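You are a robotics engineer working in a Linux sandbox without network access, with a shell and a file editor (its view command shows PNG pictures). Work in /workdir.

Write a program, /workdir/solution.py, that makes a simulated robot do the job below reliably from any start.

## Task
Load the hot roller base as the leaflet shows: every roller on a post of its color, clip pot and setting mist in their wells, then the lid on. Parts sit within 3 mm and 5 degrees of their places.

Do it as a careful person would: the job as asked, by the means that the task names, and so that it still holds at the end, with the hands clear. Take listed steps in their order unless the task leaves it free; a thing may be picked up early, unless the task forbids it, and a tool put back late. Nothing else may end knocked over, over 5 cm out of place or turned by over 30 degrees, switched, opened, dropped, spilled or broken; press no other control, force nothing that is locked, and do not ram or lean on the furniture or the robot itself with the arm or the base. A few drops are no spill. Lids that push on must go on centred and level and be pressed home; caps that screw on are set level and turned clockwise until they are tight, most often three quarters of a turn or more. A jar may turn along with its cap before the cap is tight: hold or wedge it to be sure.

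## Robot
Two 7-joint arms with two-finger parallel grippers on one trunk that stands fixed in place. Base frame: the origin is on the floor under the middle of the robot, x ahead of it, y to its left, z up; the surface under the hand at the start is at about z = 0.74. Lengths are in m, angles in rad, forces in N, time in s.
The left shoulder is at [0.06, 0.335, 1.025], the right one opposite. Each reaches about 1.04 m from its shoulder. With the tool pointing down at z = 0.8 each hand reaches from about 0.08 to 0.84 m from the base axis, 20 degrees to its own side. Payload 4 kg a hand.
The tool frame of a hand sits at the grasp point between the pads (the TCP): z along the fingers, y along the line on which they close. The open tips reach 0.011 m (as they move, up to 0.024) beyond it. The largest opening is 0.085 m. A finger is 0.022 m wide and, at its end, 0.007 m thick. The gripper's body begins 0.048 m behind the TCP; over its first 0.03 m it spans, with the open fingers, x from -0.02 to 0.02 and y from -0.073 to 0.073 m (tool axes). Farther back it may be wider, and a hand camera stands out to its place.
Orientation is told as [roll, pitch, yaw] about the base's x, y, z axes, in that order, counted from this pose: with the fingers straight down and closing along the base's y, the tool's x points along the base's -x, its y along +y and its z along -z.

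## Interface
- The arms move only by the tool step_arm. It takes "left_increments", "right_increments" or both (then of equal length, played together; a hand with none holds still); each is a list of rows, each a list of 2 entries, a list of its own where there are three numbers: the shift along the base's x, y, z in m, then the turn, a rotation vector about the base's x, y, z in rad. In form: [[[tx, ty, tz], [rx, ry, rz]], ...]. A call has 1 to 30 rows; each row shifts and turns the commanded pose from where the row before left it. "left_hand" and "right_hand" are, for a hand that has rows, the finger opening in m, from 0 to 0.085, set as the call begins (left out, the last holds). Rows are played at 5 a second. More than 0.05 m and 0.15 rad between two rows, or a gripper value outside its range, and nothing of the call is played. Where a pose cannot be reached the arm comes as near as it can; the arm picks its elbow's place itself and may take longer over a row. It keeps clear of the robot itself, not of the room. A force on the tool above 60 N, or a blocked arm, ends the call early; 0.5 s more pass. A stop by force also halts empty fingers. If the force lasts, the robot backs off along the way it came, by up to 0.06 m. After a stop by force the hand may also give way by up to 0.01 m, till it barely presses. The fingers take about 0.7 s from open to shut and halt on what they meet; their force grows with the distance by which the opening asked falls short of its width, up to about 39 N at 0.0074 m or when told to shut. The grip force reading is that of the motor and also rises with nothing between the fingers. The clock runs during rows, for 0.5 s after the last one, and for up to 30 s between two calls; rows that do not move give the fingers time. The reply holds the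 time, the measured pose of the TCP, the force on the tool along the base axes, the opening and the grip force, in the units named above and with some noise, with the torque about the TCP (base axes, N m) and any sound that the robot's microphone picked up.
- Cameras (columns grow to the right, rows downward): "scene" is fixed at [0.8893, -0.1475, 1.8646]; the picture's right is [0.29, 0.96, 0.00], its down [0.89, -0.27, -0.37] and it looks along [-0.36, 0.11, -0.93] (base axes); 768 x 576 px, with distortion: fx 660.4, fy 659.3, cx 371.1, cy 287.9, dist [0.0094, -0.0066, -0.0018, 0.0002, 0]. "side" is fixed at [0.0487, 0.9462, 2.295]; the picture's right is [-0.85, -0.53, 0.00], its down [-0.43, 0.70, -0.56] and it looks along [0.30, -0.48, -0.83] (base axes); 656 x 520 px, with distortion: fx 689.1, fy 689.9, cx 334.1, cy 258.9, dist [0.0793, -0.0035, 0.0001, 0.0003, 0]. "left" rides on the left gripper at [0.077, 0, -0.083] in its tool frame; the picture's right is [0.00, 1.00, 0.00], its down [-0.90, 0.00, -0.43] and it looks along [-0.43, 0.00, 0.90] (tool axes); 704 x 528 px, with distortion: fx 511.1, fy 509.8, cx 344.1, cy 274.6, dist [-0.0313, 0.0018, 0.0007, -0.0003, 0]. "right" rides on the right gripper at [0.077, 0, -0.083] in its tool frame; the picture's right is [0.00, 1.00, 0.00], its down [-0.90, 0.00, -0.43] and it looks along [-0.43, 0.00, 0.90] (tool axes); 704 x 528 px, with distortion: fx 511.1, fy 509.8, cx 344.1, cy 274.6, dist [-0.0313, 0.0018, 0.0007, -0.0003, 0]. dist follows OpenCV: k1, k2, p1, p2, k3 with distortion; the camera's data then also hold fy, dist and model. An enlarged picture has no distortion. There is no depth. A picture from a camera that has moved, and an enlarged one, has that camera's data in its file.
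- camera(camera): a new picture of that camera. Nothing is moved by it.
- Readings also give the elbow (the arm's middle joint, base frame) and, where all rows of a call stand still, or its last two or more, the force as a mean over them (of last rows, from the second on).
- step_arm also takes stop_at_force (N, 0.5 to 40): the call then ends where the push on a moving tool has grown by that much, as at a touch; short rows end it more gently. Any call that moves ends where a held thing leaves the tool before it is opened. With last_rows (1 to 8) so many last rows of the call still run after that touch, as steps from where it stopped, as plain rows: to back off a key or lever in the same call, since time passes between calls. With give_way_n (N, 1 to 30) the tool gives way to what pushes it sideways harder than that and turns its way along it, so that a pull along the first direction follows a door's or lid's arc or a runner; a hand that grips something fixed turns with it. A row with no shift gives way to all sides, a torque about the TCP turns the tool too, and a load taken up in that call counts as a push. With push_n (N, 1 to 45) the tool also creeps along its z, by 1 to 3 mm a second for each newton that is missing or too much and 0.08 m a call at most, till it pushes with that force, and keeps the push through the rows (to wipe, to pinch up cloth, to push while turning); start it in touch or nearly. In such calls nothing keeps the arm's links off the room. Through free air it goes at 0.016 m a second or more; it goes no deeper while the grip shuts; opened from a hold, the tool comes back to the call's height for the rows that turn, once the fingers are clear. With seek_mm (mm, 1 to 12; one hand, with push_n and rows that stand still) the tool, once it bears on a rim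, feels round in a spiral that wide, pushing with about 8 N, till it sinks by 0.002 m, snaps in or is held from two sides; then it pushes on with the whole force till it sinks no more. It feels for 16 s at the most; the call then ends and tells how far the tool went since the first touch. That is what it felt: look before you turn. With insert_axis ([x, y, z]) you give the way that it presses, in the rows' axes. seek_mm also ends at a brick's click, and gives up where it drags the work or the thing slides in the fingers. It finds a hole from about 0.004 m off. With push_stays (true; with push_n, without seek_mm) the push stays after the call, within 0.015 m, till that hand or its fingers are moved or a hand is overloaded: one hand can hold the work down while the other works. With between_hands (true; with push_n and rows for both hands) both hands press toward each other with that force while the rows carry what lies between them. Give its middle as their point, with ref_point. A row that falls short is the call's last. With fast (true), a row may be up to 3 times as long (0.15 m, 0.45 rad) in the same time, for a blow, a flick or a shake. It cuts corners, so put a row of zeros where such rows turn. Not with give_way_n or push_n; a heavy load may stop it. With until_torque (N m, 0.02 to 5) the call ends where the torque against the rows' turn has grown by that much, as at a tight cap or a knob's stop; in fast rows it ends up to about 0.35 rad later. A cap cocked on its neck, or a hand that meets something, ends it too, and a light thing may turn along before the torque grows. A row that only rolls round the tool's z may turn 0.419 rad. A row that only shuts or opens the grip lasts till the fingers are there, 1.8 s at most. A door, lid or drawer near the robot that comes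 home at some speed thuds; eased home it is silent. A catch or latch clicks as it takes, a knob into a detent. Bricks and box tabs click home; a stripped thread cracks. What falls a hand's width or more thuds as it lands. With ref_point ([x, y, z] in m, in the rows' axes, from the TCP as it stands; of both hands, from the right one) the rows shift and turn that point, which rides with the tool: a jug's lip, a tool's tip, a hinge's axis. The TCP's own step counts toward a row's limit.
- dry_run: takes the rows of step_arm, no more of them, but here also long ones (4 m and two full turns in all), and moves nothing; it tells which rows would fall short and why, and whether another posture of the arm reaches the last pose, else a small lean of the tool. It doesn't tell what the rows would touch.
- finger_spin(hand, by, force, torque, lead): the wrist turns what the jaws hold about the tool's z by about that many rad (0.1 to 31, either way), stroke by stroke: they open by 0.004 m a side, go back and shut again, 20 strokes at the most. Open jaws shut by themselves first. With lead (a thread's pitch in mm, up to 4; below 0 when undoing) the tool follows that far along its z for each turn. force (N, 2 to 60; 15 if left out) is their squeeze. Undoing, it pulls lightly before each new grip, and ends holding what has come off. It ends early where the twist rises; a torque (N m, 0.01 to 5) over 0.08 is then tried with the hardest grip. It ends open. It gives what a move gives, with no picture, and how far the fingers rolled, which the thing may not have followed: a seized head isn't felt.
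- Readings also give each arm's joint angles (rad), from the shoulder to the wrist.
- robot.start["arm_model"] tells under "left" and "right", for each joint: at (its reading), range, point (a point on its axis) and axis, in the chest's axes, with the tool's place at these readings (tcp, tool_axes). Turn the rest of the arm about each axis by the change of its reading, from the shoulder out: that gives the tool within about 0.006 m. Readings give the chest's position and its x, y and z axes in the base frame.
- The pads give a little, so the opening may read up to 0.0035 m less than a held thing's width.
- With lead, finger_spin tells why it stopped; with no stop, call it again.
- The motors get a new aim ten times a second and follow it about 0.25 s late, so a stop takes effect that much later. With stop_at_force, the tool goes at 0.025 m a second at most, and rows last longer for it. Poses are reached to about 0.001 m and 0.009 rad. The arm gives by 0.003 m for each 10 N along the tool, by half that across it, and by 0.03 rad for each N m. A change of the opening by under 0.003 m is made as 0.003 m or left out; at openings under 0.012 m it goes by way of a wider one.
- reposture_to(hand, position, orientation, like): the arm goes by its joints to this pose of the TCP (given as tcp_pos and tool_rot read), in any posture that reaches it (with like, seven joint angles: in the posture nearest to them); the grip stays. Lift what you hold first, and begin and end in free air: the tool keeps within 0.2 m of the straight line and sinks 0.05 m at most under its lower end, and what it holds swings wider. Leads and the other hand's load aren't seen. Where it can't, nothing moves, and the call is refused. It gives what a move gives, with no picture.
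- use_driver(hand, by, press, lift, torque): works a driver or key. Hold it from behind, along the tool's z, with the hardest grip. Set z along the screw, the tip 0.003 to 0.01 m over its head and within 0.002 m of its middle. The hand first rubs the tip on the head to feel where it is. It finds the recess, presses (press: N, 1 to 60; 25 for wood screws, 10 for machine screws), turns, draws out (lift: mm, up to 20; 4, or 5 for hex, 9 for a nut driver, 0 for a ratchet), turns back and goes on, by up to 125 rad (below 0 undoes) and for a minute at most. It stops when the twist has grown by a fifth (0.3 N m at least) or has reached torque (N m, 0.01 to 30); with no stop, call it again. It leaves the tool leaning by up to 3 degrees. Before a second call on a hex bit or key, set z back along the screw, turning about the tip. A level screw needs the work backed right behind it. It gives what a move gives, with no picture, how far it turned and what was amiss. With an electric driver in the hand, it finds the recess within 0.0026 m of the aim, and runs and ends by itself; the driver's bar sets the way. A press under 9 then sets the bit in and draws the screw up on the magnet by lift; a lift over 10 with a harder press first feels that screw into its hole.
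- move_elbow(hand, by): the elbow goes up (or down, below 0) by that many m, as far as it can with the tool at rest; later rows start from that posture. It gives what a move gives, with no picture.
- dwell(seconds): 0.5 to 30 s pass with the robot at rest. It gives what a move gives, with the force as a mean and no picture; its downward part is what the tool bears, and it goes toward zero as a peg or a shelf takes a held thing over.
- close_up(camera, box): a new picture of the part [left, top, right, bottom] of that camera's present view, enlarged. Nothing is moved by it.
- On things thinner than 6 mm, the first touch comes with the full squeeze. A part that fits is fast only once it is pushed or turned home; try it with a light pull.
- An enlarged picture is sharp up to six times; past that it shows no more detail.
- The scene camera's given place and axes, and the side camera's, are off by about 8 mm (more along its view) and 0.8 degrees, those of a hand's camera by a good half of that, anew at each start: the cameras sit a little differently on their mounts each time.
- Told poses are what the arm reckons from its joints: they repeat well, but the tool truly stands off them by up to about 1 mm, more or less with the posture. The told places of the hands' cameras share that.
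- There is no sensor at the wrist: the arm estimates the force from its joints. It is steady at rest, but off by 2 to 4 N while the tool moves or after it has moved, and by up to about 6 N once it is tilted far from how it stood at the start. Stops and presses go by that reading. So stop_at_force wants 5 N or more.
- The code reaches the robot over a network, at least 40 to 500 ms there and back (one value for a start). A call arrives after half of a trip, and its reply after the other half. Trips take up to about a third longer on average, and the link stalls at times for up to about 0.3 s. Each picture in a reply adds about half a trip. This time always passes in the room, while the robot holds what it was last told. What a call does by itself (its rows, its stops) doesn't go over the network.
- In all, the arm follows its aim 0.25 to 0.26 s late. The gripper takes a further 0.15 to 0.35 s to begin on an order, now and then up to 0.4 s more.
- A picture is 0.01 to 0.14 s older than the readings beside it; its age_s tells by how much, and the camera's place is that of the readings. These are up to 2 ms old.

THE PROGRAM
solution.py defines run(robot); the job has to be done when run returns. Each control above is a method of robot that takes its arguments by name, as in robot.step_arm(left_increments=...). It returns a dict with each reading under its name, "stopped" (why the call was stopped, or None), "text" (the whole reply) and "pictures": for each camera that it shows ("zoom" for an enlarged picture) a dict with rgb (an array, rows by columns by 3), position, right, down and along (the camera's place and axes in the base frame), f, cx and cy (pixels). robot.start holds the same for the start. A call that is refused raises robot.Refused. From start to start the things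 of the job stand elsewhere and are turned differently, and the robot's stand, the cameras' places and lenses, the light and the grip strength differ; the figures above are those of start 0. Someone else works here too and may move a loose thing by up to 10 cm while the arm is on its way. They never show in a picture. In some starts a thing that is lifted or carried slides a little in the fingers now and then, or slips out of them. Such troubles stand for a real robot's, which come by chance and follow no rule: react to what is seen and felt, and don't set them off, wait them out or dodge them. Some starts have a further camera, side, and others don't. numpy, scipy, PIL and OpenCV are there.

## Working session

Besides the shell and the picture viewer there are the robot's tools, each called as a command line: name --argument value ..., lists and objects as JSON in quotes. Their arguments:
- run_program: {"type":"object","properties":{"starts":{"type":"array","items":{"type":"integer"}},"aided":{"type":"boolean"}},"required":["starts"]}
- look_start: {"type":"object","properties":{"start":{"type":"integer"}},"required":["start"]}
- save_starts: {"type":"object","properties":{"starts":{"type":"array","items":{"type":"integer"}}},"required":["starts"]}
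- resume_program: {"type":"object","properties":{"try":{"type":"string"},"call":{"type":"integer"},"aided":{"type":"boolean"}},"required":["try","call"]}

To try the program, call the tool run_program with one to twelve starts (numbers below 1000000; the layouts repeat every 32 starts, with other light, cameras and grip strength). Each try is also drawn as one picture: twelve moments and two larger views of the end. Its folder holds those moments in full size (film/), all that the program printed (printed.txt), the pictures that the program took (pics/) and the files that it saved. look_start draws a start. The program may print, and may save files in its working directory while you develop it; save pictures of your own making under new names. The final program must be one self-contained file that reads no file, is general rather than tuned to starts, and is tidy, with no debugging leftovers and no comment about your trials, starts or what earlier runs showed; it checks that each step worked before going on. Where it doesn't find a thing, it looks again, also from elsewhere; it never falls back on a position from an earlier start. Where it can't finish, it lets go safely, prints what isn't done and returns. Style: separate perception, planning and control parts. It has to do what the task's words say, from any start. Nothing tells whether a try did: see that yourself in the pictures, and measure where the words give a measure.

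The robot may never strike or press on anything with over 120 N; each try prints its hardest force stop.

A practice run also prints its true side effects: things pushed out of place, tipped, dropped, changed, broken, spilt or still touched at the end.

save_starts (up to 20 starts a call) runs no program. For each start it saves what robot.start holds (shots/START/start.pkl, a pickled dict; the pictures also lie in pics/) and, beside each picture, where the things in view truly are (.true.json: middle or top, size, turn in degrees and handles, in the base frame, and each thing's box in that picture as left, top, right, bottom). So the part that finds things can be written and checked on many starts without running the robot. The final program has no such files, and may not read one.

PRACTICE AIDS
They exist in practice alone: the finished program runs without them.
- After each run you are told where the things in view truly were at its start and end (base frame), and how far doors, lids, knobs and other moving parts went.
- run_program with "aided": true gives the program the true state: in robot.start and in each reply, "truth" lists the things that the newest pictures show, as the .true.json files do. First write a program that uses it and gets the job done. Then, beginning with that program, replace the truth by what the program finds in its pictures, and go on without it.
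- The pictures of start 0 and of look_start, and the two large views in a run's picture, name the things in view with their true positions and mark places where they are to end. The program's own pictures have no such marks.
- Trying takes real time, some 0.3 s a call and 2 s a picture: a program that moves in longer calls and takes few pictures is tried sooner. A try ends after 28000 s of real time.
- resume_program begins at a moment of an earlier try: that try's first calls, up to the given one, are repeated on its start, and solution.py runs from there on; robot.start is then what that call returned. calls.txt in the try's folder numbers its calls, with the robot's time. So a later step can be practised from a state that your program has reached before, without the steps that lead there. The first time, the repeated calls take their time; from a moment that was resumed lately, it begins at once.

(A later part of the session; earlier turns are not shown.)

```bash
cd /workdir; cat src/c_planning.py src/d_control.py
```

```text
# ======================================================================================
# Planning
# ======================================================================================

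WRIST_BACK = 0.3095
WRIST_RANGE = (0.30, 0.712)
HEADING_RANGE = deg(115)
PLUMB_TILT = deg(25)        # the hand's camera then looks straight down
ROW_SHIFT, ROW_TURN = 0.04, 0.13
ROOM_TO_TAKE, ROOM_TO_LEAVE = 0.013, 0.008
AMPLE_CLEARANCE = 0.007
TALLEST = DECK_HEIGHT + LARGE.height
HEADROOM = 0.022


class Reach:
    """Which tool poses an arm can take, judged by where they put its wrist."""

    def __init__(self, shoulder):
        self.shoulder = shoulder

    def bearing(self, point):
        return np.arctan2(point[1] - self.shoulder[1], point[0] - self.shoulder[0])

    def headings(self, point, step=deg(5)):
        return self.bearing(point) + np.arange(-HEADING_RANGE, HEADING_RANGE + step / 2, step)

    def angles(self, tool):
        """Heading, tilt and roll, with the heading counted from the arm's own direction."""
        heading, tilt, roll = tool_angles(tool.R)
        return np.array([wrap(heading, self.bearing(tool.p)), tilt, roll])

    def twist(self, tool):
        return abs(self.angles(tool)[0] - self.bearing(tool.p))

    def wrist(self, tool):
        return tool.p - WRIST_BACK * tool.axis - self.shoulder

    def allows(self, tool, lift=0.0):
        return all(WRIST_RANGE[0] <= np.linalg.norm(self.wrist(tool) + UP * rise) <= WRIST_RANGE[1]
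                   for rise in (0.0, lift))

    def nearest(self, tool, slack=0.0):
        """The pose itself, or the nearest one at its height that the arm reaches."""
        wrist = self.wrist(tool)
        length = np.clip(np.linalg.norm(wrist), WRIST_RANGE[0] - slack, WRIST_RANGE[1] + slack)
        level = wrist * [1, 1, 0]
        return tool.shifted(unit(level) * np.sqrt(max(length ** 2 - wrist[2] ** 2, 0.01)) - level)

    def path(self, start, start_angles, goal, step=ROW_SHIFT):
        """Poses a row apart along the straight way to the goal, bent where that is out of reach."""
        swing = self.angles(goal) - start_angles
        count = int(max(1, np.ceil(np.linalg.norm(goal.p - start.p) / step),
                        np.ceil(np.linalg.norm(swing) / ROW_TURN)))
        while True:
            poses = [self.nearest(Pose(start.p + share * (goal.p - start.p),
                                       tool_axes(*(start_angles + share * swing))), 0.01)
                     for share in np.arange(1, count) / count] + [goal]
            if count > 200 or all(np.linalg.norm(a.p - b.p) < 0.048 and a.angle_to(b) < 0.145
                                  for a, b in zip([start] + poses, poses)):
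                return poses
            count += 1 + count // 5


# ---- looking --------------------------------------------------------------------------

def looking_at(target, distance, heading, tilt):
    axes = tool_axes(heading, tilt)
    return Pose(target - axes @ CAMERA_IN_TOOL.apply([0, 0, distance]), axes)


def plan_look(reach, target, distance, heading=None):
    """A pose from which the camera sees the target, from as straight above as the arm reaches."""
    heading = reach.bearing(target) if heading is None else heading
    poses = [looking_at(target, distance, heading, tilt) for tilt in deg([25, 32, 18, 39, 46])]
    return next((pose for pose in poses if reach.allows(pose)), reach.nearest(poses[-1]))


def plan_calibration(reach, target, count=5):
    """Poses that look at the target from directions as unlike as the arm reaches."""
    poses = [looking_at(target, 0.31, reach.bearing(target) + heading, tilt)
             for heading in deg([-60, -40, -20, 0, 20, 40, 60]) for tilt in deg([5, 15, 25, 35, 45, 55, 65])]
    poses = [pose for pose in poses if reach.allows(pose) and pose.p[2] > target[2] + 0.13]
    least_tilt = min(reach.angles(pose)[1] for pose in poses)
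    poses = [pose for pose in poses if reach.angles(pose)[1] < least_tilt + deg(45)]
    chosen = [min(poses, key=lambda pose: reach.angles(pose)[0] + 3 * reach.angles(pose)[1])]
    while len(chosen) < count:
        chosen.append(max(poses, key=lambda pose: min(pose.angle_to(other) for other in chosen)))
    return sorted(chosen, key=lambda pose: reach.angles(pose)[0])


def search_places(reach, level):
    """Points that together cover the table as far as an arm sees it, its own side first."""
    side = np.sign(reach.shoulder[1])
    return [np.array([x, side * y, level]) for x, y in
            ((0.54, 0.36), (0.74, 0.33), (0.60, 0.10), (0.62, 0.58), (0.40, 0.15), (0.42, 0.55),
             (0.80, 0.10), (0.52, -0.10))]


def parking(reach, table):
    place = np.array([0.40, np.sign(reach.shoulder[1]) * 0.55, table + 0.30])
    return Pose(place, tool_axes(reach.bearing(place), PLUMB_TILT))


# ---- room for the hand ----------------------------------------------------------------

def box_points(low, high, spacing=0.009):
    axes = [np.linspace(a, b, 2 + int((b - a) / spacing)) for a, b in zip(low, high)]
    grid = np.stack(np.meshgrid(*axes), -1).reshape(-1, 3)
    return grid[np.any(np.isclose(grid, low) | np.isclose(grid, high), 1)]


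PALM_POINTS = np.vstack([box_points((-0.02, -0.04, -0.075), (0.02, 0.04, -0.048)),
                         box_points((-0.056, -0.04, -0.125), (0.06, 0.04, -0.074), 0.014),
                         box_points((0.06, -0.025, -0.125), (0.102, 0.025, -0.070), 0.014)])


def hand_points(opening):
    slabs = finger_slabs(opening)
    layers = np.vstack([np.linspace(a, b, 1 + int((a[3] - b[3]) / 0.006), endpoint=False)
                        for a, b in zip(slabs, slabs[1:])] + [slabs[-1:]])
    fingers = [[share * half, side * y, z] for half, inner, outer, z in layers
               for share in (-1, -0.35, 0.35, 1) for y in (inner, outer) for side in (1, -1)]
    return np.vstack([fingers, PALM_POINTS])


class Obstacles:
    """All that stands on the table, as upright columns and blocks."""

    def __init__(self, scene, without=None):
        columns = scene.base_columns()
        if isinstance(without, Slot):
            columns = columns[np.linalg.norm(columns[:, :2] - scene.base.apply(without.mouth)[:2], axis=1) > 0.01]
        self.columns = np.vstack([columns, scene.loose_columns(without), scene.clutter])
        self.blocks = [(scene.base, DECK_HALF), (scene.base.shifted(-UP * DECK_STEP), BASE_HALF)]
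        if scene.lid is not None:
            self.blocks += [(scene.lid, HANDLE_HALF), (scene.lid.shifted(-UP * HANDLE_HEIGHT), LID_HALF)]
        self.table = scene.table

    def clearance(self, points, enough=0.02):
        """How far these points stay from everything, when they come straight down."""
        points = points[points[:, 2] < self.table + TALLEST + enough]
        if len(points) == 0:
            return enough
        low, high = points.min(0) - 0.03 - enough, points.max(0) + 0.03 + enough
        columns = self.columns[np.all((self.columns[:, :2] > low[:2]) & (self.columns[:, :2] < high[:2]), 1)]
        aside = np.hypot(points[:, :1] - columns[:, 0], points[:, 1:2] - columns[:, 1]) - columns[:, 3]
        gaps = [np.maximum(aside, points[:, 2:] - columns[:, 2]).min(initial=enough)]
        for pose, half in self.blocks:
            local = pose.local(points)
            gaps.append(np.maximum((np.abs(local[:, :2]) - half).max(1), local[:, 2]).min())
        return min(gaps)


# ---- taking and placing round parts ---------------------------------------------------

@dataclass
class Plan:
    tool: Pose
    clearance: float
    merit: float


def usual_hold(kind, tilt):
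    """An upright part in the frame of a tool that holds it at this tilt."""
    return Pose(-UP * kind.grip, tool_axes(0, tilt)).inverse()


def upright_tool(hold, top, heading):
    """The tool pose that stands a held part upright with its top at this point."""
    x, y, z = hold.axis
    axes = tool_axes(heading, np.arctan2(x, -z), -np.arcsin(y))
    return Pose(top - axes @ hold.p, axes)


def carrying_height(table, kind):
    """Where the top of a carried part has to be for its foot to pass over everything."""
    return table + TALLEST + HEADROOM + kind.height


def plan_upright(reach, obstacles, kind, hold, top, room, avoid=()):
    """The best heading at which to take or leave an upright part; None if none is in reach."""
    points = hand_points(2 * kind.radius + room)
    lift = carrying_height(obstacles.table, kind) - top[2]
    plans = []
    for heading in reach.headings(top):
        tool = upright_tool(hold, top, heading)
        if reach.allows(tool, lift):
            clearance = obstacles.clearance(tool.apply(points))
            tried = sum(abs(wrap(heading - other)) < deg(30) for other in avoid)
            merit = min(clearance, AMPLE_CLEARANCE) - 0.0012 * abs(heading - reach.bearing(top)) - 0.004 * tried
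            plans.append(Plan(tool, clearance, merit))
    return max(plans, key=lambda plan: plan.merit, default=None)


def plan_fetch(reach, scene, thing, slot, avoid=()):
    """How to take an upright part so that it can also be put into the slot."""
    kind, plans = thing.kind, []
    around_thing, around_slot = Obstacles(scene, thing), Obstacles(scene, slot)
    for tilt in deg([25, 18, 32, 10, 38, 2, 44]):
        hold = usual_hold(kind, tilt)
        take = plan_upright(reach, around_thing, kind, hold, thing.pose.p, ROOM_TO_TAKE, avoid)
        leave = take and plan_upright(reach, around_slot, kind, hold, scene.base.apply(slot.seat), ROOM_TO_LEAVE)
        if leave:
            plans.append(Plan(take.tool, min(take.clearance, leave.clearance),
                              min(take.merit, leave.merit) - 0.005 * abs(tilt - PLUMB_TILT)))
            if plans[-1].clearance > 0.7 * AMPLE_CLEARANCE and not avoid:
                break
    return max(plans, key=lambda plan: plan.merit, default=None)


# ---- the lid --------------------------------------------------------------------------

def lid_places(base):
    """The lid fits either way round."""
    return [base @ LID_ON_BASE @ Pose.level([0, 0, 0], yaw) for yaw in (0, np.pi)]


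def lid_lift(table, lid):
    return table + TALLEST + HEADROOM + LID_HEIGHT - lid.p[2]


def lid_grip(quarter_turns, tilt):
    """A tool on the lid's handle, in the lid's frame, and the handle's width between its pads."""
    axes = tool_axes(quarter_turns * np.pi / 2, tilt)
    width = 2 * HANDLE_HALF[1 - quarter_turns % 2]
    tip = finger_reach(width)
    depth = tip * np.cos(tilt) + 0.011 * abs(np.sin(tilt))
    return Pose(-(tip - 0.008) * axes[:, 2] * [1, 1, 0] + UP * (depth - HANDLE_HEIGHT + 0.002), axes), width


def plan_lid_place(reach, scene, grip):
    """Of the lid's places, the one that this grip reaches best, or None."""
    places = [place for place in lid_places(scene.base) if reach.twist(place @ grip) <= HEADING_RANGE
              and reach.allows(place @ grip, lid_lift(scene.table, place))]
    return min(places, key=lambda place: reach.twist(place @ grip), default=None)


def plan_lid(reach, scene):
    """A grip that reaches the lid both where it is and on the base, with its width, or None."""
    options = []
    for quarter_turns in range(4):
        for tilt in deg(np.arange(-15, 50, 5)):
            grip, width = lid_grip(quarter_turns, tilt)
            tool = scene.lid @ grip
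            if (reach.twist(tool) <= HEADING_RANGE and reach.allows(tool, lid_lift(scene.table, scene.lid))
                    and plan_lid_place(reach, scene, grip)):
                cost = abs(tilt - deg(20)) + 0.6 * (quarter_turns % 2) + 0.1 * reach.twist(tool)
                options.append((cost, grip, width))
    return min(options, key=lambda option: option[0])[1:] if options else None


def lid_offset(base, lid):
    """How far the lid is from its place: its middle, sideways and in height, and its turn."""
    local = (base @ LID_ON_BASE).inverse() @ lid
    return np.linalg.norm(local.p[:2]), local.p[2], max(abs(wrap(local.yaw, 0, np.pi)), local.lean)


# ======================================================================================
# Control
# ======================================================================================

TOOL_AT_ZERO = np.diag([-1.0, 1.0, -1.0])
SHOULDER_ON_CHEST = {"left": [0.06, 0.335, 0.0], "right": [0.06, -0.335, 0.0]}
JOINT_SENSE = {"left": -1, "right": 1}
STILL_ROW = [[0.0, 0.0, 0.0], [0.0, 0.0, 0.0]]
ROWS_PER_CALL = 30
SQUEEZE = 0.007
ARM_GIVE = 0.0003


class Setback(Exception):
    """A step went wrong in a way that another try may mend."""


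class Stuck(Exception):
    """The job cannot go on."""


class Arm:
    """One arm with its gripper and its camera."""

    def __init__(self, robot, side):
        self.robot, self.side = robot, side
        chest = Pose(robot.start["chest position"], np.array(robot.start["chest axes"]).T)
        self.reach = Reach(chest.apply(SHOULDER_ON_CHEST[side]))
        self.mount, self.gains = np.zeros(6), np.ones(3, np.float32)
        self.trim = Pose([0, 0, 0])     # from the tool as read to the tool as the pictures place it
        self.gripped = None             # width of what the fingers hold
        self._read(robot.start)

    def _read(self, reply):
        def reading(name):
            return np.array(reply[f"{self.side}_{name}"], float)

        axes = Rotation.from_euler("xyz", reading("tool_rot")).as_matrix() @ TOOL_AT_ZERO
        self.as_read = Pose(reading("tcp_pos"), axes)
        self.pose = self.as_read @ self.trim
        self.force, self.gap = reading("force"), float(reading("finger_gap"))
        self.joints = reading("joint angles")
        # The last joint tells which way round the hand has come to its heading.
        self.angles = tool_angles(self.pose.R)
        twist = JOINT_SENSE[self.side] * self.joints[6]
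        self.angles[0] = wrap(self.angles[0], self.reach.bearing(self.pose.p) + twist)

    @property
    def wound_up(self):
        """Whether the elbow has wandered so far round that a joint may come to its end."""
        return abs(self.joints[0]) > 2.0 or abs(self.joints[2]) > 1.7 or abs(self.joints[4]) > 2.2

    def _play(self, poses, rest=1, opening=None, force=None):
        """Go through poses a row apart and rest. Returns why the robot stopped early, if it did."""
        rows = [[(b.p - a.p).tolist(), Rotation.from_matrix(b.R @ a.R.T).as_rotvec().tolist()]
                for a, b in zip([self.pose] + poses, poses)] + [STILL_ROW] * rest
        options = {} if force is None else {"stop_at_force": force}
        if opening is not None:
            options[f"{self.side}_hand"] = float(np.clip(opening, 0, FULL_OPENING))
        for first in range(0, len(rows), ROWS_PER_CALL):
            try:
                reply = self.robot.step_arm(**{f"{self.side}_increments": rows[first:first + ROWS_PER_CALL]}, **options)
            except self.robot.Refused as refusal:
                raise Setback(f"a move was refused: {refusal}") from None
            self._read(reply)
            self._check_grip(reply["stopped"] or "")
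            if reply["stopped"]:
                return reply["stopped"]
        return None

    def _check_grip(self, stopped):
        if self.gripped is not None and ("left the tool" in stopped or self.gap < self.gripped - 0.0045):
            self.gripped = None
            raise Setback("it slipped out of the fingers")

    def _path(self, goal, step=ROW_SHIFT):
        return self.reach.path(self.pose, self.angles, goal, step)

    def move(self, goal, opening=None, step=ROW_SHIFT):
        """Go straight to a pose through free air."""
        stopped = self._play(self._path(goal, step), opening=opening)
        if stopped:
            raise Setback(f"the {self.side} arm was stopped: {stopped}")
        if np.linalg.norm(self.pose.p - goal.p) > 0.012 or self.pose.angle_to(goal) > 0.08:
            raise Setback(f"the {self.side} arm fell short of a pose")

    def unwind(self, goal):
        """Go by the joints to a pose in free air, and arrive with the elbow up."""
        sense, bearing = JOINT_SENSE[self.side], self.reach.bearing(goal.p)
        posture = [sense * bearing, 0.4, 0.0, 1.5, 0.0, 0.9, sense * (self.reach.angles(goal)[0] - bearing)]
        try:
            reply = self.robot.reposture_to(
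                hand=self.side, position=goal.p.tolist(), like=[float(angle) for angle in posture],
                orientation=Rotation.from_matrix(goal.R @ TOOL_AT_ZERO).as_euler("xyz").tolist())
        except self.robot.Refused:
            self.move(goal)
            return
        self._read(reply)
        self._check_grip(reply["stopped"] or "")

    def settle(self, goal, shift=0.0005, angle=0.007):
        """Go to a pose and trim what is left of the error."""
        for _ in range(3):
            self.move(goal, step=0.02)
            if np.linalg.norm(self.pose.p - goal.p) < shift and self.pose.angle_to(goal) < angle:
                return

    def rise(self, height, step=ROW_SHIFT):
        if self.pose.p[2] < height - 0.003:
            self.move(self.reach.nearest(self.pose.at_height(height), 0.01), step=step)

    def travel(self, goal, height, opening=None):
        """Go up to this height, across, and down to the goal."""
        self.rise(height)
        above = self.reach.nearest(goal.at_height(max(height, goal.p[2])), 0.01)
        self.move(above, opening)
        if np.linalg.norm(above.p - goal.p) > 0.001:
            self.move(goal, step=0.025)

    def feel_to(self, goal, force):
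        """Go slowly toward a pose until something pushes back. Returns whether it did."""
        return self._play(self._path(goal, 0.005), rest=0, force=force) is not None

    def ease_off(self):
        """Take the push off what the hand has been pressed onto."""
        self._play([self.pose.shifted(UP * (0.0008 + ARM_GIVE * np.clip(self.force[2], 0, 15)))])

    def grip(self, width):
        """Shut the fingers on a thing of this width."""
        self._play([], rest=5, opening=width - SQUEEZE)
        if not -0.004 < self.gap - width < 0.003:
            self.release(width + ROOM_TO_TAKE)
            raise Setback("the fingers did not close on it")
        self.gripped = width

    def release(self, opening):
        self.gripped = None
        for _ in range(3):
            self._play([], rest=4, opening=opening)
            if self.gap > min(opening, FULL_OPENING) - 0.003:
                return

    def look(self):
        view = self.view_of(self.robot.camera(camera=self.side)["pictures"][self.side])
        self.trim, self.pose = self.as_read.inverse() @ view.tool, view.tool
        return view

    def view_of(self, picture):
        return View(picture, self.mount, self.gains, self.gap)
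```

```bash
cd /workdir; cat src/e_job.py
```

```text
# ======================================================================================
# The job
# ======================================================================================

TRIES = 7
TOUCH_FORCE = 8.0
SEATING_FORCE = 14.0
HOVER = 0.06
STAND_OFF = 0.05
OVERVIEW = 0.40


class Job:
    def __init__(self, robot):
        self.arms = [Arm(robot, side) for side in ("left", "right")]
        self.arm = None         # the one that is at work; the other is parked
        self.scene = Scene()
        self.hold = None        # what the arm carries: its kind, and its pose in the tool's frame
        self.origin = None      # the tool pose at which it was taken
        self.lid_is_on = False

    def run(self):
        self.prepare()
        for kind in KINDS:
            while self.scene.open_slots(kind):
                self.persist(f"the {kind.name}", self.load, kind)
        self.persist("the check of the load", self.check_load)
        self.persist("the lid", self.put_lid_on)

    def persist(self, name, step, *arguments):
        """Do a step, starting it afresh after each setback."""
        for _ in range(TRIES):
            try:
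                return step(*arguments)
            except Setback as setback:
                print(f"{name}: {setback}; trying again")
                self.free_hand()
        raise Stuck(f"{name} did not work out")

    def left_to_do(self):
        counts = [(len(self.scene.open_slots(kind)), kind.name) for kind in KINDS]
        return [f"{count} x {name}" for count, name in counts if count] + ([] if self.lid_is_on else ["lid"])

    # ---- getting about ----------------------------------------------------------------

    @property
    def clear_height(self):
        """A height of the tool at which it, and what it carries, passes over everything."""
        hanging = 0.03
        if self.arm.gripped and self.hold:
            kind, hold = self.hold
            hanging = max(hanging, (LID_HEIGHT if kind is None else kind.height) - (self.arm.pose.R @ hold.p)[2])
        return self.scene.table + TALLEST + HEADROOM + hanging

    def go(self, goal, opening=None):
        self.arm.travel(goal, self.clear_height, opening)

    def park(self):
        """Take the arm out of the way, into a plain posture."""
        place = parking(self.arm.reach, self.scene.table)
        if self.arm.pose.p[2] < place.p[2] - 0.05:
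            self.arm.rise(self.clear_height)
            self.arm.rise(place.p[2])
        self.arm.unwind(place)

    def use(self, arm):
        if self.arm is not arm or arm.wound_up:
            self.park()
        self.arm = arm

    def nearest_arm(self, point):
        return min(self.arms, key=lambda arm: np.linalg.norm(arm.reach.shoulder - point))

    def look(self):
        view = self.arm.look()
        if self.arm.gripped and self.hold:
            kind, hold = self.hold
            pose = view.tool @ hold
            view.hide(handle_hull(pose, 0.002) if kind is None else part_hull(kind, pose, 0.001))
        return view

    def look_at(self, target, distance=OVERVIEW, heading=None):
        self.go(plan_look(self.arm.reach, target, distance, heading))
        return self.look()

    def free_hand(self):
        """Put back what the hand still holds, and lift it clear."""
        arm = self.arm
        try:
            if arm.gripped:
                width = arm.gripped
                self.go(self.origin.shifted(UP * 0.025))
                arm.feel_to(self.origin.shifted(-UP * 0.003), TOUCH_FORCE)
                arm.ease_off()
                arm.release(width + ROOM_TO_LEAVE)
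            elif self.hold:
                arm.release(arm.gap + SQUEEZE + ROOM_TO_LEAVE)
            self.hold = None
            arm.rise(self.clear_height)
        except Setback as setback:
            print(f"freeing the hand: {setback}")

    # ---- finding things ---------------------------------------------------------------

    def prepare(self):
        """Clear the view, set up both cameras on the base, and find the loose parts."""
        for self.arm in self.arms:
            self.persist("parking", self.park)
        for arm in reversed(self.arms):
            self.use(arm)
            self.persist(f"setting up the {arm.side} camera", self.calibrate)
        self.persist("the survey", self.survey, lambda: all(
            len(self.scene.loose(kind)) >= len(self.scene.open_slots(kind)) for kind in KINDS))

    def search_base(self, free_tilt=False):
        """Find the base, wherever it stands, and measure it from above."""
        scene = self.scene
        level = scene.table + DECK_HEIGHT
        places = sorted(search_places(self.arm.reach, level), key=lambda place: abs(place[1]) + abs(place[0] - 0.6))
        for place in ([] if scene.base is None else [scene.base.p]) + places:
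            for _ in range(3):
                view = self.look_at(place)
                if free_tilt:
                    self.arm.gains = white_balance([view.picture])
                    view = self.arm.view_of(view.picture)
                fit = find_base(view, scene, free_tilt)
                if fit is None:
                    break
                if np.linalg.norm((fit.pose.p - place)[:2]) < 0.07:
                    scene.base = Pose.level([*fit.pose.p[:2], level], fit.pose.yaw)
                    return
                place = fit.pose.at_height(level).p
        raise Setback("the base is not to be seen")

    def calibrate(self):
        """Learn how the camera really sits on the hand, from the base seen from several sides."""
        arm, scene = self.arm, self.scene
        arm.mount = np.zeros(6)
        self.search_base(free_tilt=True)
        views = []
        for pose in plan_calibration(arm.reach, scene.base.p):
            self.go(pose)
            views.append(arm.look())
        arm.gains = white_balance([view.picture for view in views])
        views = [arm.view_of(view.picture) for view in views]
        found = [(view, find_base(view, scene, free_tilt=True)) for view in views]
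        found = [(view, fit.pose) for view, fit in found if fit and fit.hits.sum() > 150]
        if len(found) < 3:
            raise Setback("too few views show the base")
        mount, base, error = solve_mount(*zip(*found))
        if error > 1.5:
            raise Setback("the views of the base disagree")
        arm.mount, scene.base = mount, base

    def survey(self, enough):
        """Look over the table, place by place, until enough has been found."""
        scene, first = self.scene, self.arm
        for arm in sorted(self.arms, key=lambda arm: arm is not first):
            for place in search_places(arm.reach, scene.table + LARGE.height):
                self.use(arm)
                view = self.look_at(place)
                note_things(scene, view)
                scene.clutter = np.vstack([scene.clutter, find_clutter(view, scene.table)])
                if enough():
                    return

    def follow_base(self, view):
        """Update the base from a view. Returns whether it stands about where it was."""
        fit = track_base(view, self.scene, self.scene.base, 0.003)
        if fit.support() < 0.5 or fit.hits.sum() < 30:
            return False
        self.scene.base = fit.pose
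        return True

    # ---- rollers, pot and mist --------------------------------------------------------

    def load(self, kind):
        """Put one part of this kind into one of its slots."""
        slot = max(self.scene.open_slots(kind), key=lambda slot: self.scene.base.apply(slot.mouth)[0])
        self.fetch(slot)
        self.insert(slot)

    def choose(self, slot, avoid):
        """The arm, the part and the grasp that suit the slot best."""
        scene, kind = self.scene, slot.kind
        if not scene.loose(kind):
            self.survey(lambda: scene.loose(kind))
        for arm in sorted(self.arms, key=lambda arm: arm is not self.arm):
            plans = [(thing, plan_fetch(arm.reach, scene, thing, slot, avoid.get(thing, ())))
                     for thing in scene.loose(kind)]
            plans = [(thing, plan) for thing, plan in plans if plan and plan.clearance > -0.002]
            if plans:
                return (arm, *max(plans, key=lambda item: item[1].merit))
        raise Setback("none is to be had")

    def fetch(self, slot):
        """Take a part for the slot, after a close look at it and at what stands round it."""
        scene, kind, avoid = self.scene, slot.kind, {}
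        opening = 2 * kind.radius + ROOM_TO_TAKE
        for _ in range(8):
            arm, thing, plan = self.choose(slot, avoid)
            self.use(arm)
            top = thing.pose.p
            self.go(plan.tool.shifted(UP * (HOVER + kind.grip)), opening)
            if thing not in note_things(scene, self.look()):
                if len(avoid.setdefault(thing, [])) > 1 and thing in scene.things:
                    scene.things.remove(thing)
                avoid[thing].append(arm.angles[0])
                continue
            tool = plan.tool.shifted(thing.pose.p - top)
            clearance = Obstacles(scene, thing).clearance(tool.apply(hand_points(opening)))
            if (np.linalg.norm(thing.pose.p - top) < 0.008 and clearance > min(plan.clearance - 0.001, 0.003)
                    and self.reach_for(thing, tool)):
                break
        else:
            raise Setback("it is not where it was seen")
        arm.grip(2 * kind.radius)
        scene.things.remove(thing)
        self.origin = arm.pose
        self.hold = kind, arm.pose.inverse() @ thing.pose
        arm.rise(self.clear_height, step=0.025)
        self.measure_hold()

    def reach_for(self, thing, tool):
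        """Lower the open fingers round an upright part. Returns whether it is still there."""
        arm, kind = self.arm, thing.kind
        arm.move(tool.shifted(UP * (kind.grip + 0.032)), step=0.02)
        top = track_top(self.look(), kind, thing.pose.p, 0.002)
        if top is None or np.linalg.norm(top - thing.pose.p) > 0.003:
            return False
        if arm.feel_to(tool, TOUCH_FORCE) and arm.pose.p[2] > tool.p[2] + 0.003:
            raise Setback("the fingers met something on the way down")
        fit = track_held_top(self.look(), kind, thing.pose)
        if fit.support(0) < 0.5 or np.linalg.norm((fit.pose.p - thing.pose.p)[:2]) > 0.005:
            return False
        thing.pose = Pose(fit.pose.p)
        return True

    def measure_hold(self, track=None):
        kind, hold = self.hold
        view = self.arm.look()
        fit = (track or track_held)(view, kind, view.tool @ hold)
        if fit.support(0) < 0.5:
            raise Setback("it does not sit in the fingers as it should")
        self.hold = kind, view.tool.inverse() @ fit.pose

    def measure_hold_aside(self, side):
        """Measure the hold beside the base, where no ring of its own colour lies behind the part."""
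        arm, base = self.arm, self.scene.base
        place = base.apply([0.06 * side, 0.12 * np.sign(base.local(arm.reach.shoulder)[1]), 0])
        self.go(arm.reach.nearest(Pose([*place[:2], self.clear_height], arm.pose.R)))
        self.measure_hold()

    def sight_slot(self, slot):
        """Bring the held part up to its slot and see that both are as thought. Returns the heading."""
        arm, scene, kind = self.arm, self.scene, slot.kind
        confirmed = False
        for _ in range(6):
            hold, seat = self.hold[1], scene.base.apply(slot.seat)
            plan = plan_upright(arm.reach, Obstacles(scene, slot), kind, hold, seat, ROOM_TO_LEAVE)
            if plan is None or plan.clearance < -0.002:
                raise Setback("the hand has no room at its place")
            heading = tool_angles(plan.tool.R)[0]
            stand_off = turn(UP * heading) @ [-STAND_OFF, 0, carrying_height(scene.table, kind) - seat[2]]
            self.go(arm.reach.nearest(plan.tool.shifted(stand_off)))
            view = self.look()
            if not (self.follow_base(view) or confirmed):
                self.search_base()
                confirmed = np.linalg.norm(scene.base.apply(slot.seat) - seat) < 0.003
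            elif has_slid(arm.view_of(view.picture), kind, view.tool @ hold):
                self.measure_hold_aside(0)
            else:
                return heading
        raise Setback("it will not stay put over its place")

    def lower_into(self, slot, heading, offset):
        """Lower the held part onto its slot. Returns whether it went all the way in."""
        arm, scene, kind = self.arm, self.scene, slot.kind
        seat = scene.base.apply(slot.seat)
        depth = slot.entry + kind.height - slot.seat[2]
        tool = upright_tool(self.hold[1], seat + offset, heading)
        self.go(tool.shifted(UP * (carrying_height(scene.table, kind) - seat[2])))
        arm.settle(tool.shifted(UP * (depth + 0.007)))
        for force in (TOUCH_FORCE, SEATING_FORCE):
            arm.feel_to(tool.shifted(-UP * 0.004), force)
            self.measure_hold(track_held_top)
            tool = upright_tool(self.hold[1], seat + offset, heading)
            miss = (arm.pose @ self.hold[1]).p - seat
            if np.linalg.norm(miss[:2]) > 0.0045 or miss[2] > depth - 0.004 and arm.force[2] > 4:
                break
            if miss[2] < 0.003:
                return not base_has_moved(self.look(), scene)
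        return False

    def insert(self, slot):
        """Put the held part into its slot, let go once it is home, and see that it sits there."""
        arm, scene, kind = self.arm, self.scene, slot.kind
        for attempt, miss in enumerate(((0, 0), (0, 0), (1, 0), (-1, 0), (0, 1), (0, -1))):
            heading = self.sight_slot(slot)
            if self.lower_into(slot, heading, turn(UP * heading) @ [*miss, 0] * 0.002):
                break
            self.measure_hold_aside((-1) ** attempt)
        else:
            raise Setback("it does not go in")
        arm.ease_off()
        arm.release(2 * kind.radius + ROOM_TO_LEAVE)
        self.hold = None
        scene.filled.add(slot)
        arm.rise(self.clear_height + 0.01, step=0.025)
        if slot_is_filled(self.look(), scene.base, slot) is False:
            scene.filled.remove(slot)
            raise Setback("it did not stay in its place")

    def check_load(self):
        """See from above that every part is in its place."""
        scene = self.scene
        unseen = set(SLOTS)
        for turned in deg([0, 60, -60]):
            heading = self.arm.reach.bearing(scene.base.p) + turned
            view = self.look_at(scene.base.p + UP * LARGE.height, 0.33, heading)
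            if not self.follow_base(view):
                self.search_base()
                continue
            unseen -= {slot for slot in unseen if slot_is_filled(view, scene.base, slot)}
            if not unseen:
                return
        print("not seen in place:", [slot.kind.name for slot in unseen])

    # ---- the lid ----------------------------------------------------------------------

    def search_lid(self):
        scene = self.scene
        heights = scene.table + LID_HEIGHT + np.array([0.0, DECK_HEIGHT - DECK_STEP])
        for arm in reversed(self.arms):
            self.use(arm)
            places = search_places(arm.reach, heights[0])
            for place in ([] if scene.lid is None else [scene.lid.p]) + places:
                view = self.look_at(place, 0.36)
                fits = [fit for fit in (find_lid(view, height) for height in heights) if fit]
                if fits:
                    scene.lid = max(fits, key=lambda fit: fit.hits.sum()).pose
                    return
        raise Setback("it is not to be seen")

    def put_lid_on(self):
        self.search_lid()
        self.fetch_lid()
        self.seat_lid()
        self.check_lid()

    def fetch_lid(self):
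        arm, scene = self.arm, self.scene
        plan = plan_lid(arm.reach, scene)
        if plan is None:
            raise Setback("it is out of reach")
        grip, width = plan
        self.go((scene.lid @ grip).shifted(UP * 0.07), width + 0.02)
        fit = track_lid([self.look()], scene.lid, 0.003)
        if fit.support(0) < 0.5:
            raise Setback("it is not where it was seen")
        scene.lid = fit.pose
        tool = scene.lid @ grip
        arm.settle(tool.shifted(UP * 0.03))
        if arm.feel_to(tool, TOUCH_FORCE) and arm.pose.p[2] > tool.p[2] + 0.003:
            raise Setback("the fingers met something on the way down")
        arm.grip(width)
        self.origin = arm.pose
        self.hold = None, arm.pose.inverse() @ scene.lid
        arm.rise(self.clear_height, step=0.02)

    def seat_lid(self):
        arm, scene = self.arm, self.scene
        width = arm.gripped
        for _ in range(4):
            place = plan_lid_place(arm.reach, scene, self.hold[1].inverse())
            if place is None:
                raise Setback("the base is out of reach")
            self.go((place @ self.hold[1].inverse()).shifted(UP * lid_lift(scene.table, place)))
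            if not self.follow_base(self.look()):
                self.search_base()
                continue
            for height in (0.045, 0.02):
                view = arm.look()
                fit = track_held_lid(view, view.tool @ self.hold[1])
                self.hold = None, view.tool.inverse() @ fit.pose
                self.follow_base(view)
                place = min(lid_places(scene.base), key=place.angle_to)
                tool = place @ self.hold[1].inverse()
                if arm.feel_to(tool.shifted(UP * height), TOUCH_FORCE) and arm.force[2] > 4:
                    break
                arm.settle(tool.shifted(UP * height), angle=0.004)
            else:
                arm.feel_to(tool.shifted(-UP * 0.004), SEATING_FORCE)
            if arm.pose.p[2] - tool.p[2] < 0.004:
                break
        else:
            raise Setback("it does not go on")
        arm.ease_off()
        arm.release(width + ROOM_TO_TAKE)
        scene.lid, self.hold = place, None
        arm.rise(arm.pose.p[2] + 0.06, step=0.02)

    def check_lid(self):
        scene = self.scene
        view = self.look_at(scene.lid.p, 0.30, self.arm.angles[0])
        fit = track_lid([view], scene.lid, 0.003)
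        scene.lid = fit.pose
        aside, above, askew = lid_offset(scene.base, scene.lid)
        if fit.support(0) < 0.5 or aside > 0.0022 or askew > deg(2):
            raise Setback("it does not sit in its place")
        self.lid_is_on = True


def run(robot):
    job = Job(robot)
    try:
        job.run()
    except Stuck as reason:
        print(f"Giving up: {reason}.")
    job.free_hand()
    try:
        job.park()
    except Setback as setback:
        print(f"Parking: {setback}.")
    print("Not done: " + ", ".join(job.left_to_do()) if job.left_to_do() else "The base is loaded and the lid is on.")
```

```bash
cd /workdir; cat dev/devtail.py dev/ed.py dev/lg.sh dev/lib.py dev/show.py dev/panel.py
```

```text
# ---- development logging ----
import functools, time, traceback, sys
_LOG = []
_state = dict(n=0, t=0.0, truth={})
def _log(*a):
    _LOG.append(f"[{_state['n']:3d} {_state['t']:6.1f}] " + ' '.join(str(x) for x in a))
def _f(v, k=1000, d=1): return '(' + ' '.join(f'{x*k:.{d}f}' for x in np.ravel(v)) + ')'
class _Spy:
    def __init__(s, r):
        s.r = r; s.start = r.start; s.Refused = r.Refused; s._truth(r.start)
    def _truth(s, r):
        T = r.get('truth') or []
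        _state['now'] = T
        for t in T:
            old = _state['truth'].setdefault(t['name'], [])
            key = (*t['centre'], t['tilt'])
            if not any(np.abs(np.array(key[:3]) - o[:3]).max() < 0.0025 and abs(key[3] - o[3]) < 3 for o in old):
                old.append(np.array(key))
                if _state['n']: _log('    TRUTH', t['name'], t['centre'], 'yaw', t['yaw'], 'tilt', t['tilt'])
    def __getattr__(s, name):
        def call(**k):
            try: r = getattr(s.r, name)(**k)
            except s.r.Refused as e:
                _log('REFUSED', name, str(e)[:200]); raise
            _state['n'] += 1; _state['t'] = r.get('time_s', _state['t'])
            if name == 'step_arm':
                side = 'left' if 'left_increments' in k else 'right'
                extra = [l for l in r['text'].split('\n') if not l.startswith(('left_', 'right_', 'chest', 'time', 'truth')) and 'allow a turn' not in l and l.strip()]
                aim = _state.setdefault(side, np.array(s.start[side + '_tcp_pos'])) + np.sum([x[0] for x in k[side + '_increments']], 0)
                e = np.array(r[side + '_tcp_pos']) - aim
                _state[side] = np.array(r[side + '_tcp_pos']) if r['stopped'] or extra else aim
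                _log(side[0], 'e', _f(e), len(k[side + '_increments']), 'F' if 'stop_at_force' in k else '', _f(r[side + '_tcp_pos']), 'f', _f(r[side + '_force'], 1), 'gap', r[side + '_finger_gap'], 'j', _f(r[side + '_joint angles'],1), r['stopped'] or '', ' '.join(extra)[:150])
            else:
                if name == 'reposture_to':
                    _state[k['hand']] = np.array(r[k['hand'] + '_tcp_pos'])
                    _log(name, k['hand'], _f(r[k['hand'] + '_tcp_pos']), 'j', _f(r[k['hand'] + '_joint angles'], 1), r['stopped'] or '')
                else: _log(name, *k.values()); s._truth(r)
            return r
        return call
def _wrap(name, show, owner=None):
    f = getattr(owner, name) if owner else globals()[name]
    @functools.wraps(f)
    def g(*a, **k):
        r = f(*a, **k)
        try: _log('  ', name, show(r, *a, **k))
        except Exception as e: _log('  ', name, 'logerr', repr(e))
        return r
    setattr(owner, name, g) if owner else globals().__setitem__(name, g)
def _fit(f): return 'None' if f is None else f"{_f(f.pose.p)} yaw {np.degrees(f.pose.yaw):.2f} ax {_f(f.pose.axis[:2],57.3)} hits {int(f.hits.sum())}/{int(f.seen.sum())} first {int(f.hits[0])}/{int(f.seen[0])}"
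for _n in ('find_base', 'find_lid', 'track_lid'): _wrap(_n, lambda r, *a, **k: _fit(r))
_wrap('track_held', lambda r, v, k, e: f"{k.name} {_fit(r)} d {_f((r.pose.p-e.p)@v.tool.R)}")
_wrap('track_held_lid', lambda r, v, e: f"{_fit(r)} {r.hits} {r.seen} d {_f((r.pose.p-e.p)@e.R)} sp {_f(r.spread,1000,2)}")
_wrap('track_held_top', lambda r, v, k, e: f"{k.name} {_fit(r)} d {_f((r.pose.p-e.p)@v.tool.R)}")
_wrap('base_has_moved', lambda r, v, s: f"{r} {_fit(track_base(v, s, s.base, 0.002))}")
_wrap('has_slid', lambda r, *a: r)
_wrap('slot_is_filled', lambda r, v, b, s: f"{SLOTS.index(s)} {r}")
_wrap('white_balance', lambda r, p: _f(r,1,3))
_wrap('solve_mount', lambda r, v, b: f"n {len(v)} {_f(r[0])} base {_f(r[1].p)} {np.degrees(r[1].yaw):.2f} err {r[2]:.2f}")
_wrap('note_things', lambda r, s, v: f"shown {len(r)} known " + ''.join(str(len(s.loose(k))) for k in KINDS))
_wrap('lid_offset', lambda r, *a: _f(r))
_wrap('follow_base', lambda r, j, v: f"{r} {_f(j.scene.base.p)} {np.degrees(j.scene.base.yaw):.2f}", Job)
_wrap('choose', lambda r, j, s, *a: f"slot {SLOTS.index(s)} {r[0].side} {r[1].kind.name} {_f(r[1].pose.p)} angles {_f(tool_angles(r[2].tool.R),57.3,0)} clear {r[2].clearance*1000:.1f}", Job)
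_print = print
def print(*a):
    _log('PRINT', *a); _print(f"[{_state['n']} {_state['t']:.0f}s]", *a)
_run = run
def run(robot):
    t0 = time.process_time()
    try: _run(_Spy(robot))
    except Exception:
        _log(traceback.format_exc()); _print(traceback.format_exc()[-700:])
    _print(f"calls {_state['n']} sim {_state['t']:.0f} cpu {time.process_time()-t0:.0f}")
    open('log.txt', 'w').write('\n'.join(_LOG) + '\n')

def sub(path, old, new):
    path='/workdir/'+path
    s=open(path).read(); assert s.count(old)==1,(path,old[:60],s.count(old)); open(path,'w').write(s.replace(old,new))
def between(path, start, end, new):
    path='/workdir/'+path
    s=open(path).read(); assert s.count(start)==1,(path,start,s.count(start)); i=s.index(start); j=s.index(end,i) if end else len(s); open(path,'w').write(s[:i]+new+s[j:])
A,B,C,D,E='src/a_model.py','src/b_perception.py','src/c_planning.py','src/d_control.py','src/e_job.py'
#!/bin/bash
# lg.sh run from to [width]
awk -v a=$2 -v b=$3 '{n=substr($0,2,index($0,"]")-2); split(n,x," "); if (x[1]+0>=a && x[1]+0<=b) print}' /workdir/runs/$1/log.txt | sed -E 's/ e \([^)]*\)//; s/ j \([^)]*\)//; s/ +/ /g; s/stopped in row ([0-9]+) \((left|right) hand\): the force.*/STOP\1/' | cut -c1-${4:-150}
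import sys,os,glob,json,pickle,time
sys.path.insert(0,'/workdir/dev')
src=''.join(open(f).read() for f in sorted(glob.glob('/workdir/src/[a-e]_*.py')))
open('/tmp/core_mod.py','w').write(src); sys.path.insert(0,'/tmp')
from core_mod import *
from io_ import load
def mkview(f,mount=np.zeros(6),gains=np.ones(3,np.float32),opening=0.085):
    return View(load(f),mount,gains,opening)
def pics(run,cam): return [f for f in sorted(glob.glob(f'/workdir/runs/{run}/pics/*_{cam}.png')) if '/000_' not in f]
def truth(s):
    th={}
    for f in glob.glob(f'/workdir/shots/{s%32}/pics/*.true.json'):
        for t in json.load(open(f))['things']: th[(t['name'],tuple(t['centre']))]=t
    return list(th.values())
def draw(view,pose,outline,im=None,col=(0,255,0)):
    im=np.clip(view.rgb[:,:,::-1],0,255).astype(np.uint8).copy() if im is None else im
    for e in outline(pose.local(view.pose.p)):
        for u,v in view.project(pose.apply(e.points)): cv2.circle(im,(int(round(u)),int(round(v))),1,col,-1)
    return im
def sheet(ims,cols,out='/workdir/dev/t.png',s=1.0):
    ims=[cv2.resize(i,None,fx=s,fy=s,interpolation=cv2.INTER_AREA) for i in ims]
    while len(ims)%cols: ims.append(ims[0]*0)
    cv2.imwrite(out,np.vstack([np.hstack(ims[i:i+cols]) for i in range(0,len(ims),cols)]))
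def picmap(run):
    d='/workdir/runs/'+run
    calls=[int(l.split()[0]) for l in open(d+'/calls.txt') if l.strip().endswith('camera')]
    fs=[f for f in sorted(glob.glob(d+'/pics/*.png'),key=lambda f:int(os.path.basename(f).split('_')[0])) if '/000_' not in f]
    return dict(zip(calls,fs))
import re
def parse(run):
    """yield dict per camera call: n, side, mount, gains, gap, lines"""
    d='/workdir/runs/'+run; M=picmap(run)
    mount={'left':np.zeros(6),'right':np.zeros(6)}; gains={s:np.ones(3,np.float32) for s in mount}; gap={'left':0.085,'right':0.085}
    out={}; side=None
    for l in open(d+'/log.txt'):
        m=re.match(r'\[\s*(\d+)\s+([\d.]+)\] (.*)',l)
        if not m: continue
        n,txt=int(m[1]),m[3]
        if txt.startswith('camera'):
            side=txt.split()[1]
            if n in M: out[n]=dict(n=n,side=side,mount=mount[side],gains=gains[side],gap=gap[side],lines=[],file=M[n],run=run)
        elif txt[:2] in('l ','r '):
            g=re.search(r'gap ([\d.]+)',txt)
            if g: gap['left' if txt[0]=='l' else 'right']=float(g[1])
        else:
            t=txt.strip()
            if t.startswith('white_balance'): gains[side]=np.float32(re.search(r'\((.*?)\)',t)[1].split())
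            if t.startswith('solve_mount'): mount[side]=np.array(re.search(r'\((.*?)\)',t)[1].split(),float)/1000
            if n in out: out[n]['lines'].append(t)
    return out
def vw(c): return mkview(c['file'],c['mount'],c['gains'],c['gap'])
def nums(t,i=0): return np.array(re.findall(r'\(([-\d. ]+)\)',t)[i].split(),float)
KIND={k.name:k for k in KINDS}
import sys; sys.path.insert(0,'/workdir/dev')
from lib import *
ims=[]; run=None; S=0.7; cols=3
for a in sys.argv[1:]:
    if a.startswith('s='): S=float(a[2:])
    elif a.startswith('c='): cols=int(a[2:])
    elif '_' in a: run=a; M=picmap(a)
    else:
        im=cv2.imread(M[int(a)]); cv2.putText(im,f'{run}:{a}',(5,22),0,0.8,(0,255,255),2); ims.append(im)
sheet(ims,min(cols,len(ims)),s=S)
import sys; sys.path.insert(0,'/workdir/dev')
from lib import *
ims=[]
def panel(v,kind,pose,outline,h,S=320,txt=''):
    u=v.project(pose.p); im=np.clip(v.rgb[:,:,::-1],0,255).astype(np.uint8)
    M=np.float32([[S/2/h,0,S/2-u[0]*S/2/h],[0,S/2/h,S/2-u[1]*S/2/h]]); im=cv2.warpAffine(im,M,(S,S),flags=cv2.INTER_CUBIC)
    for e in outline(pose.local(v.pose.p)):
        if not len(e.points): continue
        pts,nr,px,good=find_edge(v,pose,e,0.001)
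        for q in v.project(pose.apply(pts)): cv2.circle(im,tuple(int(x) for x in M@[*q,1]),1,(0,255,0),-1)
        for q in px[good]: cv2.circle(im,tuple(int(x) for x in M@[*q,1]),1,(0,0,255),-1)
    cv2.putText(im,txt,(3,16),0,0.5,(0,255,255),1); return im
if __name__=='__main__':
  for run,kind,ns in [('011_start1',POT,[41,189,193]),('011_start5',POT,[198]),('011_start13',POT,[127,259]),('011_start1',MIST,[128,142]),('011_start4',MIST,[62,165]),('011_start5',MIST,[112,238])]:
    P=parse(run); T={t['name']:t for t in truth(int(run.split('start')[1]))}; c0=np.array(T[kind.name]['centre'])+UP*kind.height/2
    for n in ns:
        v=vw(P[n]); f=fit_outline([v],top_outline(kind,kind.mark),Pose(c0),[.003,.003,FIXED,FIXED,FIXED,FIXED],[0.006,0.002,0.001])
        ims.append(panel(v,kind,f.pose,top_outline(kind,kind.mark),0.04*v.scale(c0),txt=f'{n} {f.hits[0]}/{f.seen[0]:.0f} m {colour_match(v,kind,f.pose) or -1:.2f}'))
  for run,kind,ns in [('011_start13',POT,[312,314,316,327]),('011_start5',MIST,[377,383])]:
    P=parse(run)
    for n in ns:
        v=vw(P[n]); f=fit_in_fingers(v,top_outline(kind,kind.mark),Pose(v.tool.p+UP*kind.grip),deg(5),[0.003,0.0015,0.0006])
        if kind is MIST: f=fit_in_fingers(v,whole_outline(kind),Pose(f.pose.p,turn(v.tool.R[:,1]*deg(5))),deg(3),[0.003,0.0015,0.0006])
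        ims.append(panel(v,kind,f.pose,whole_outline(kind),170,txt=f'{n} {f.hits}/{f.seen}'))
  sheet(ims,6)
```

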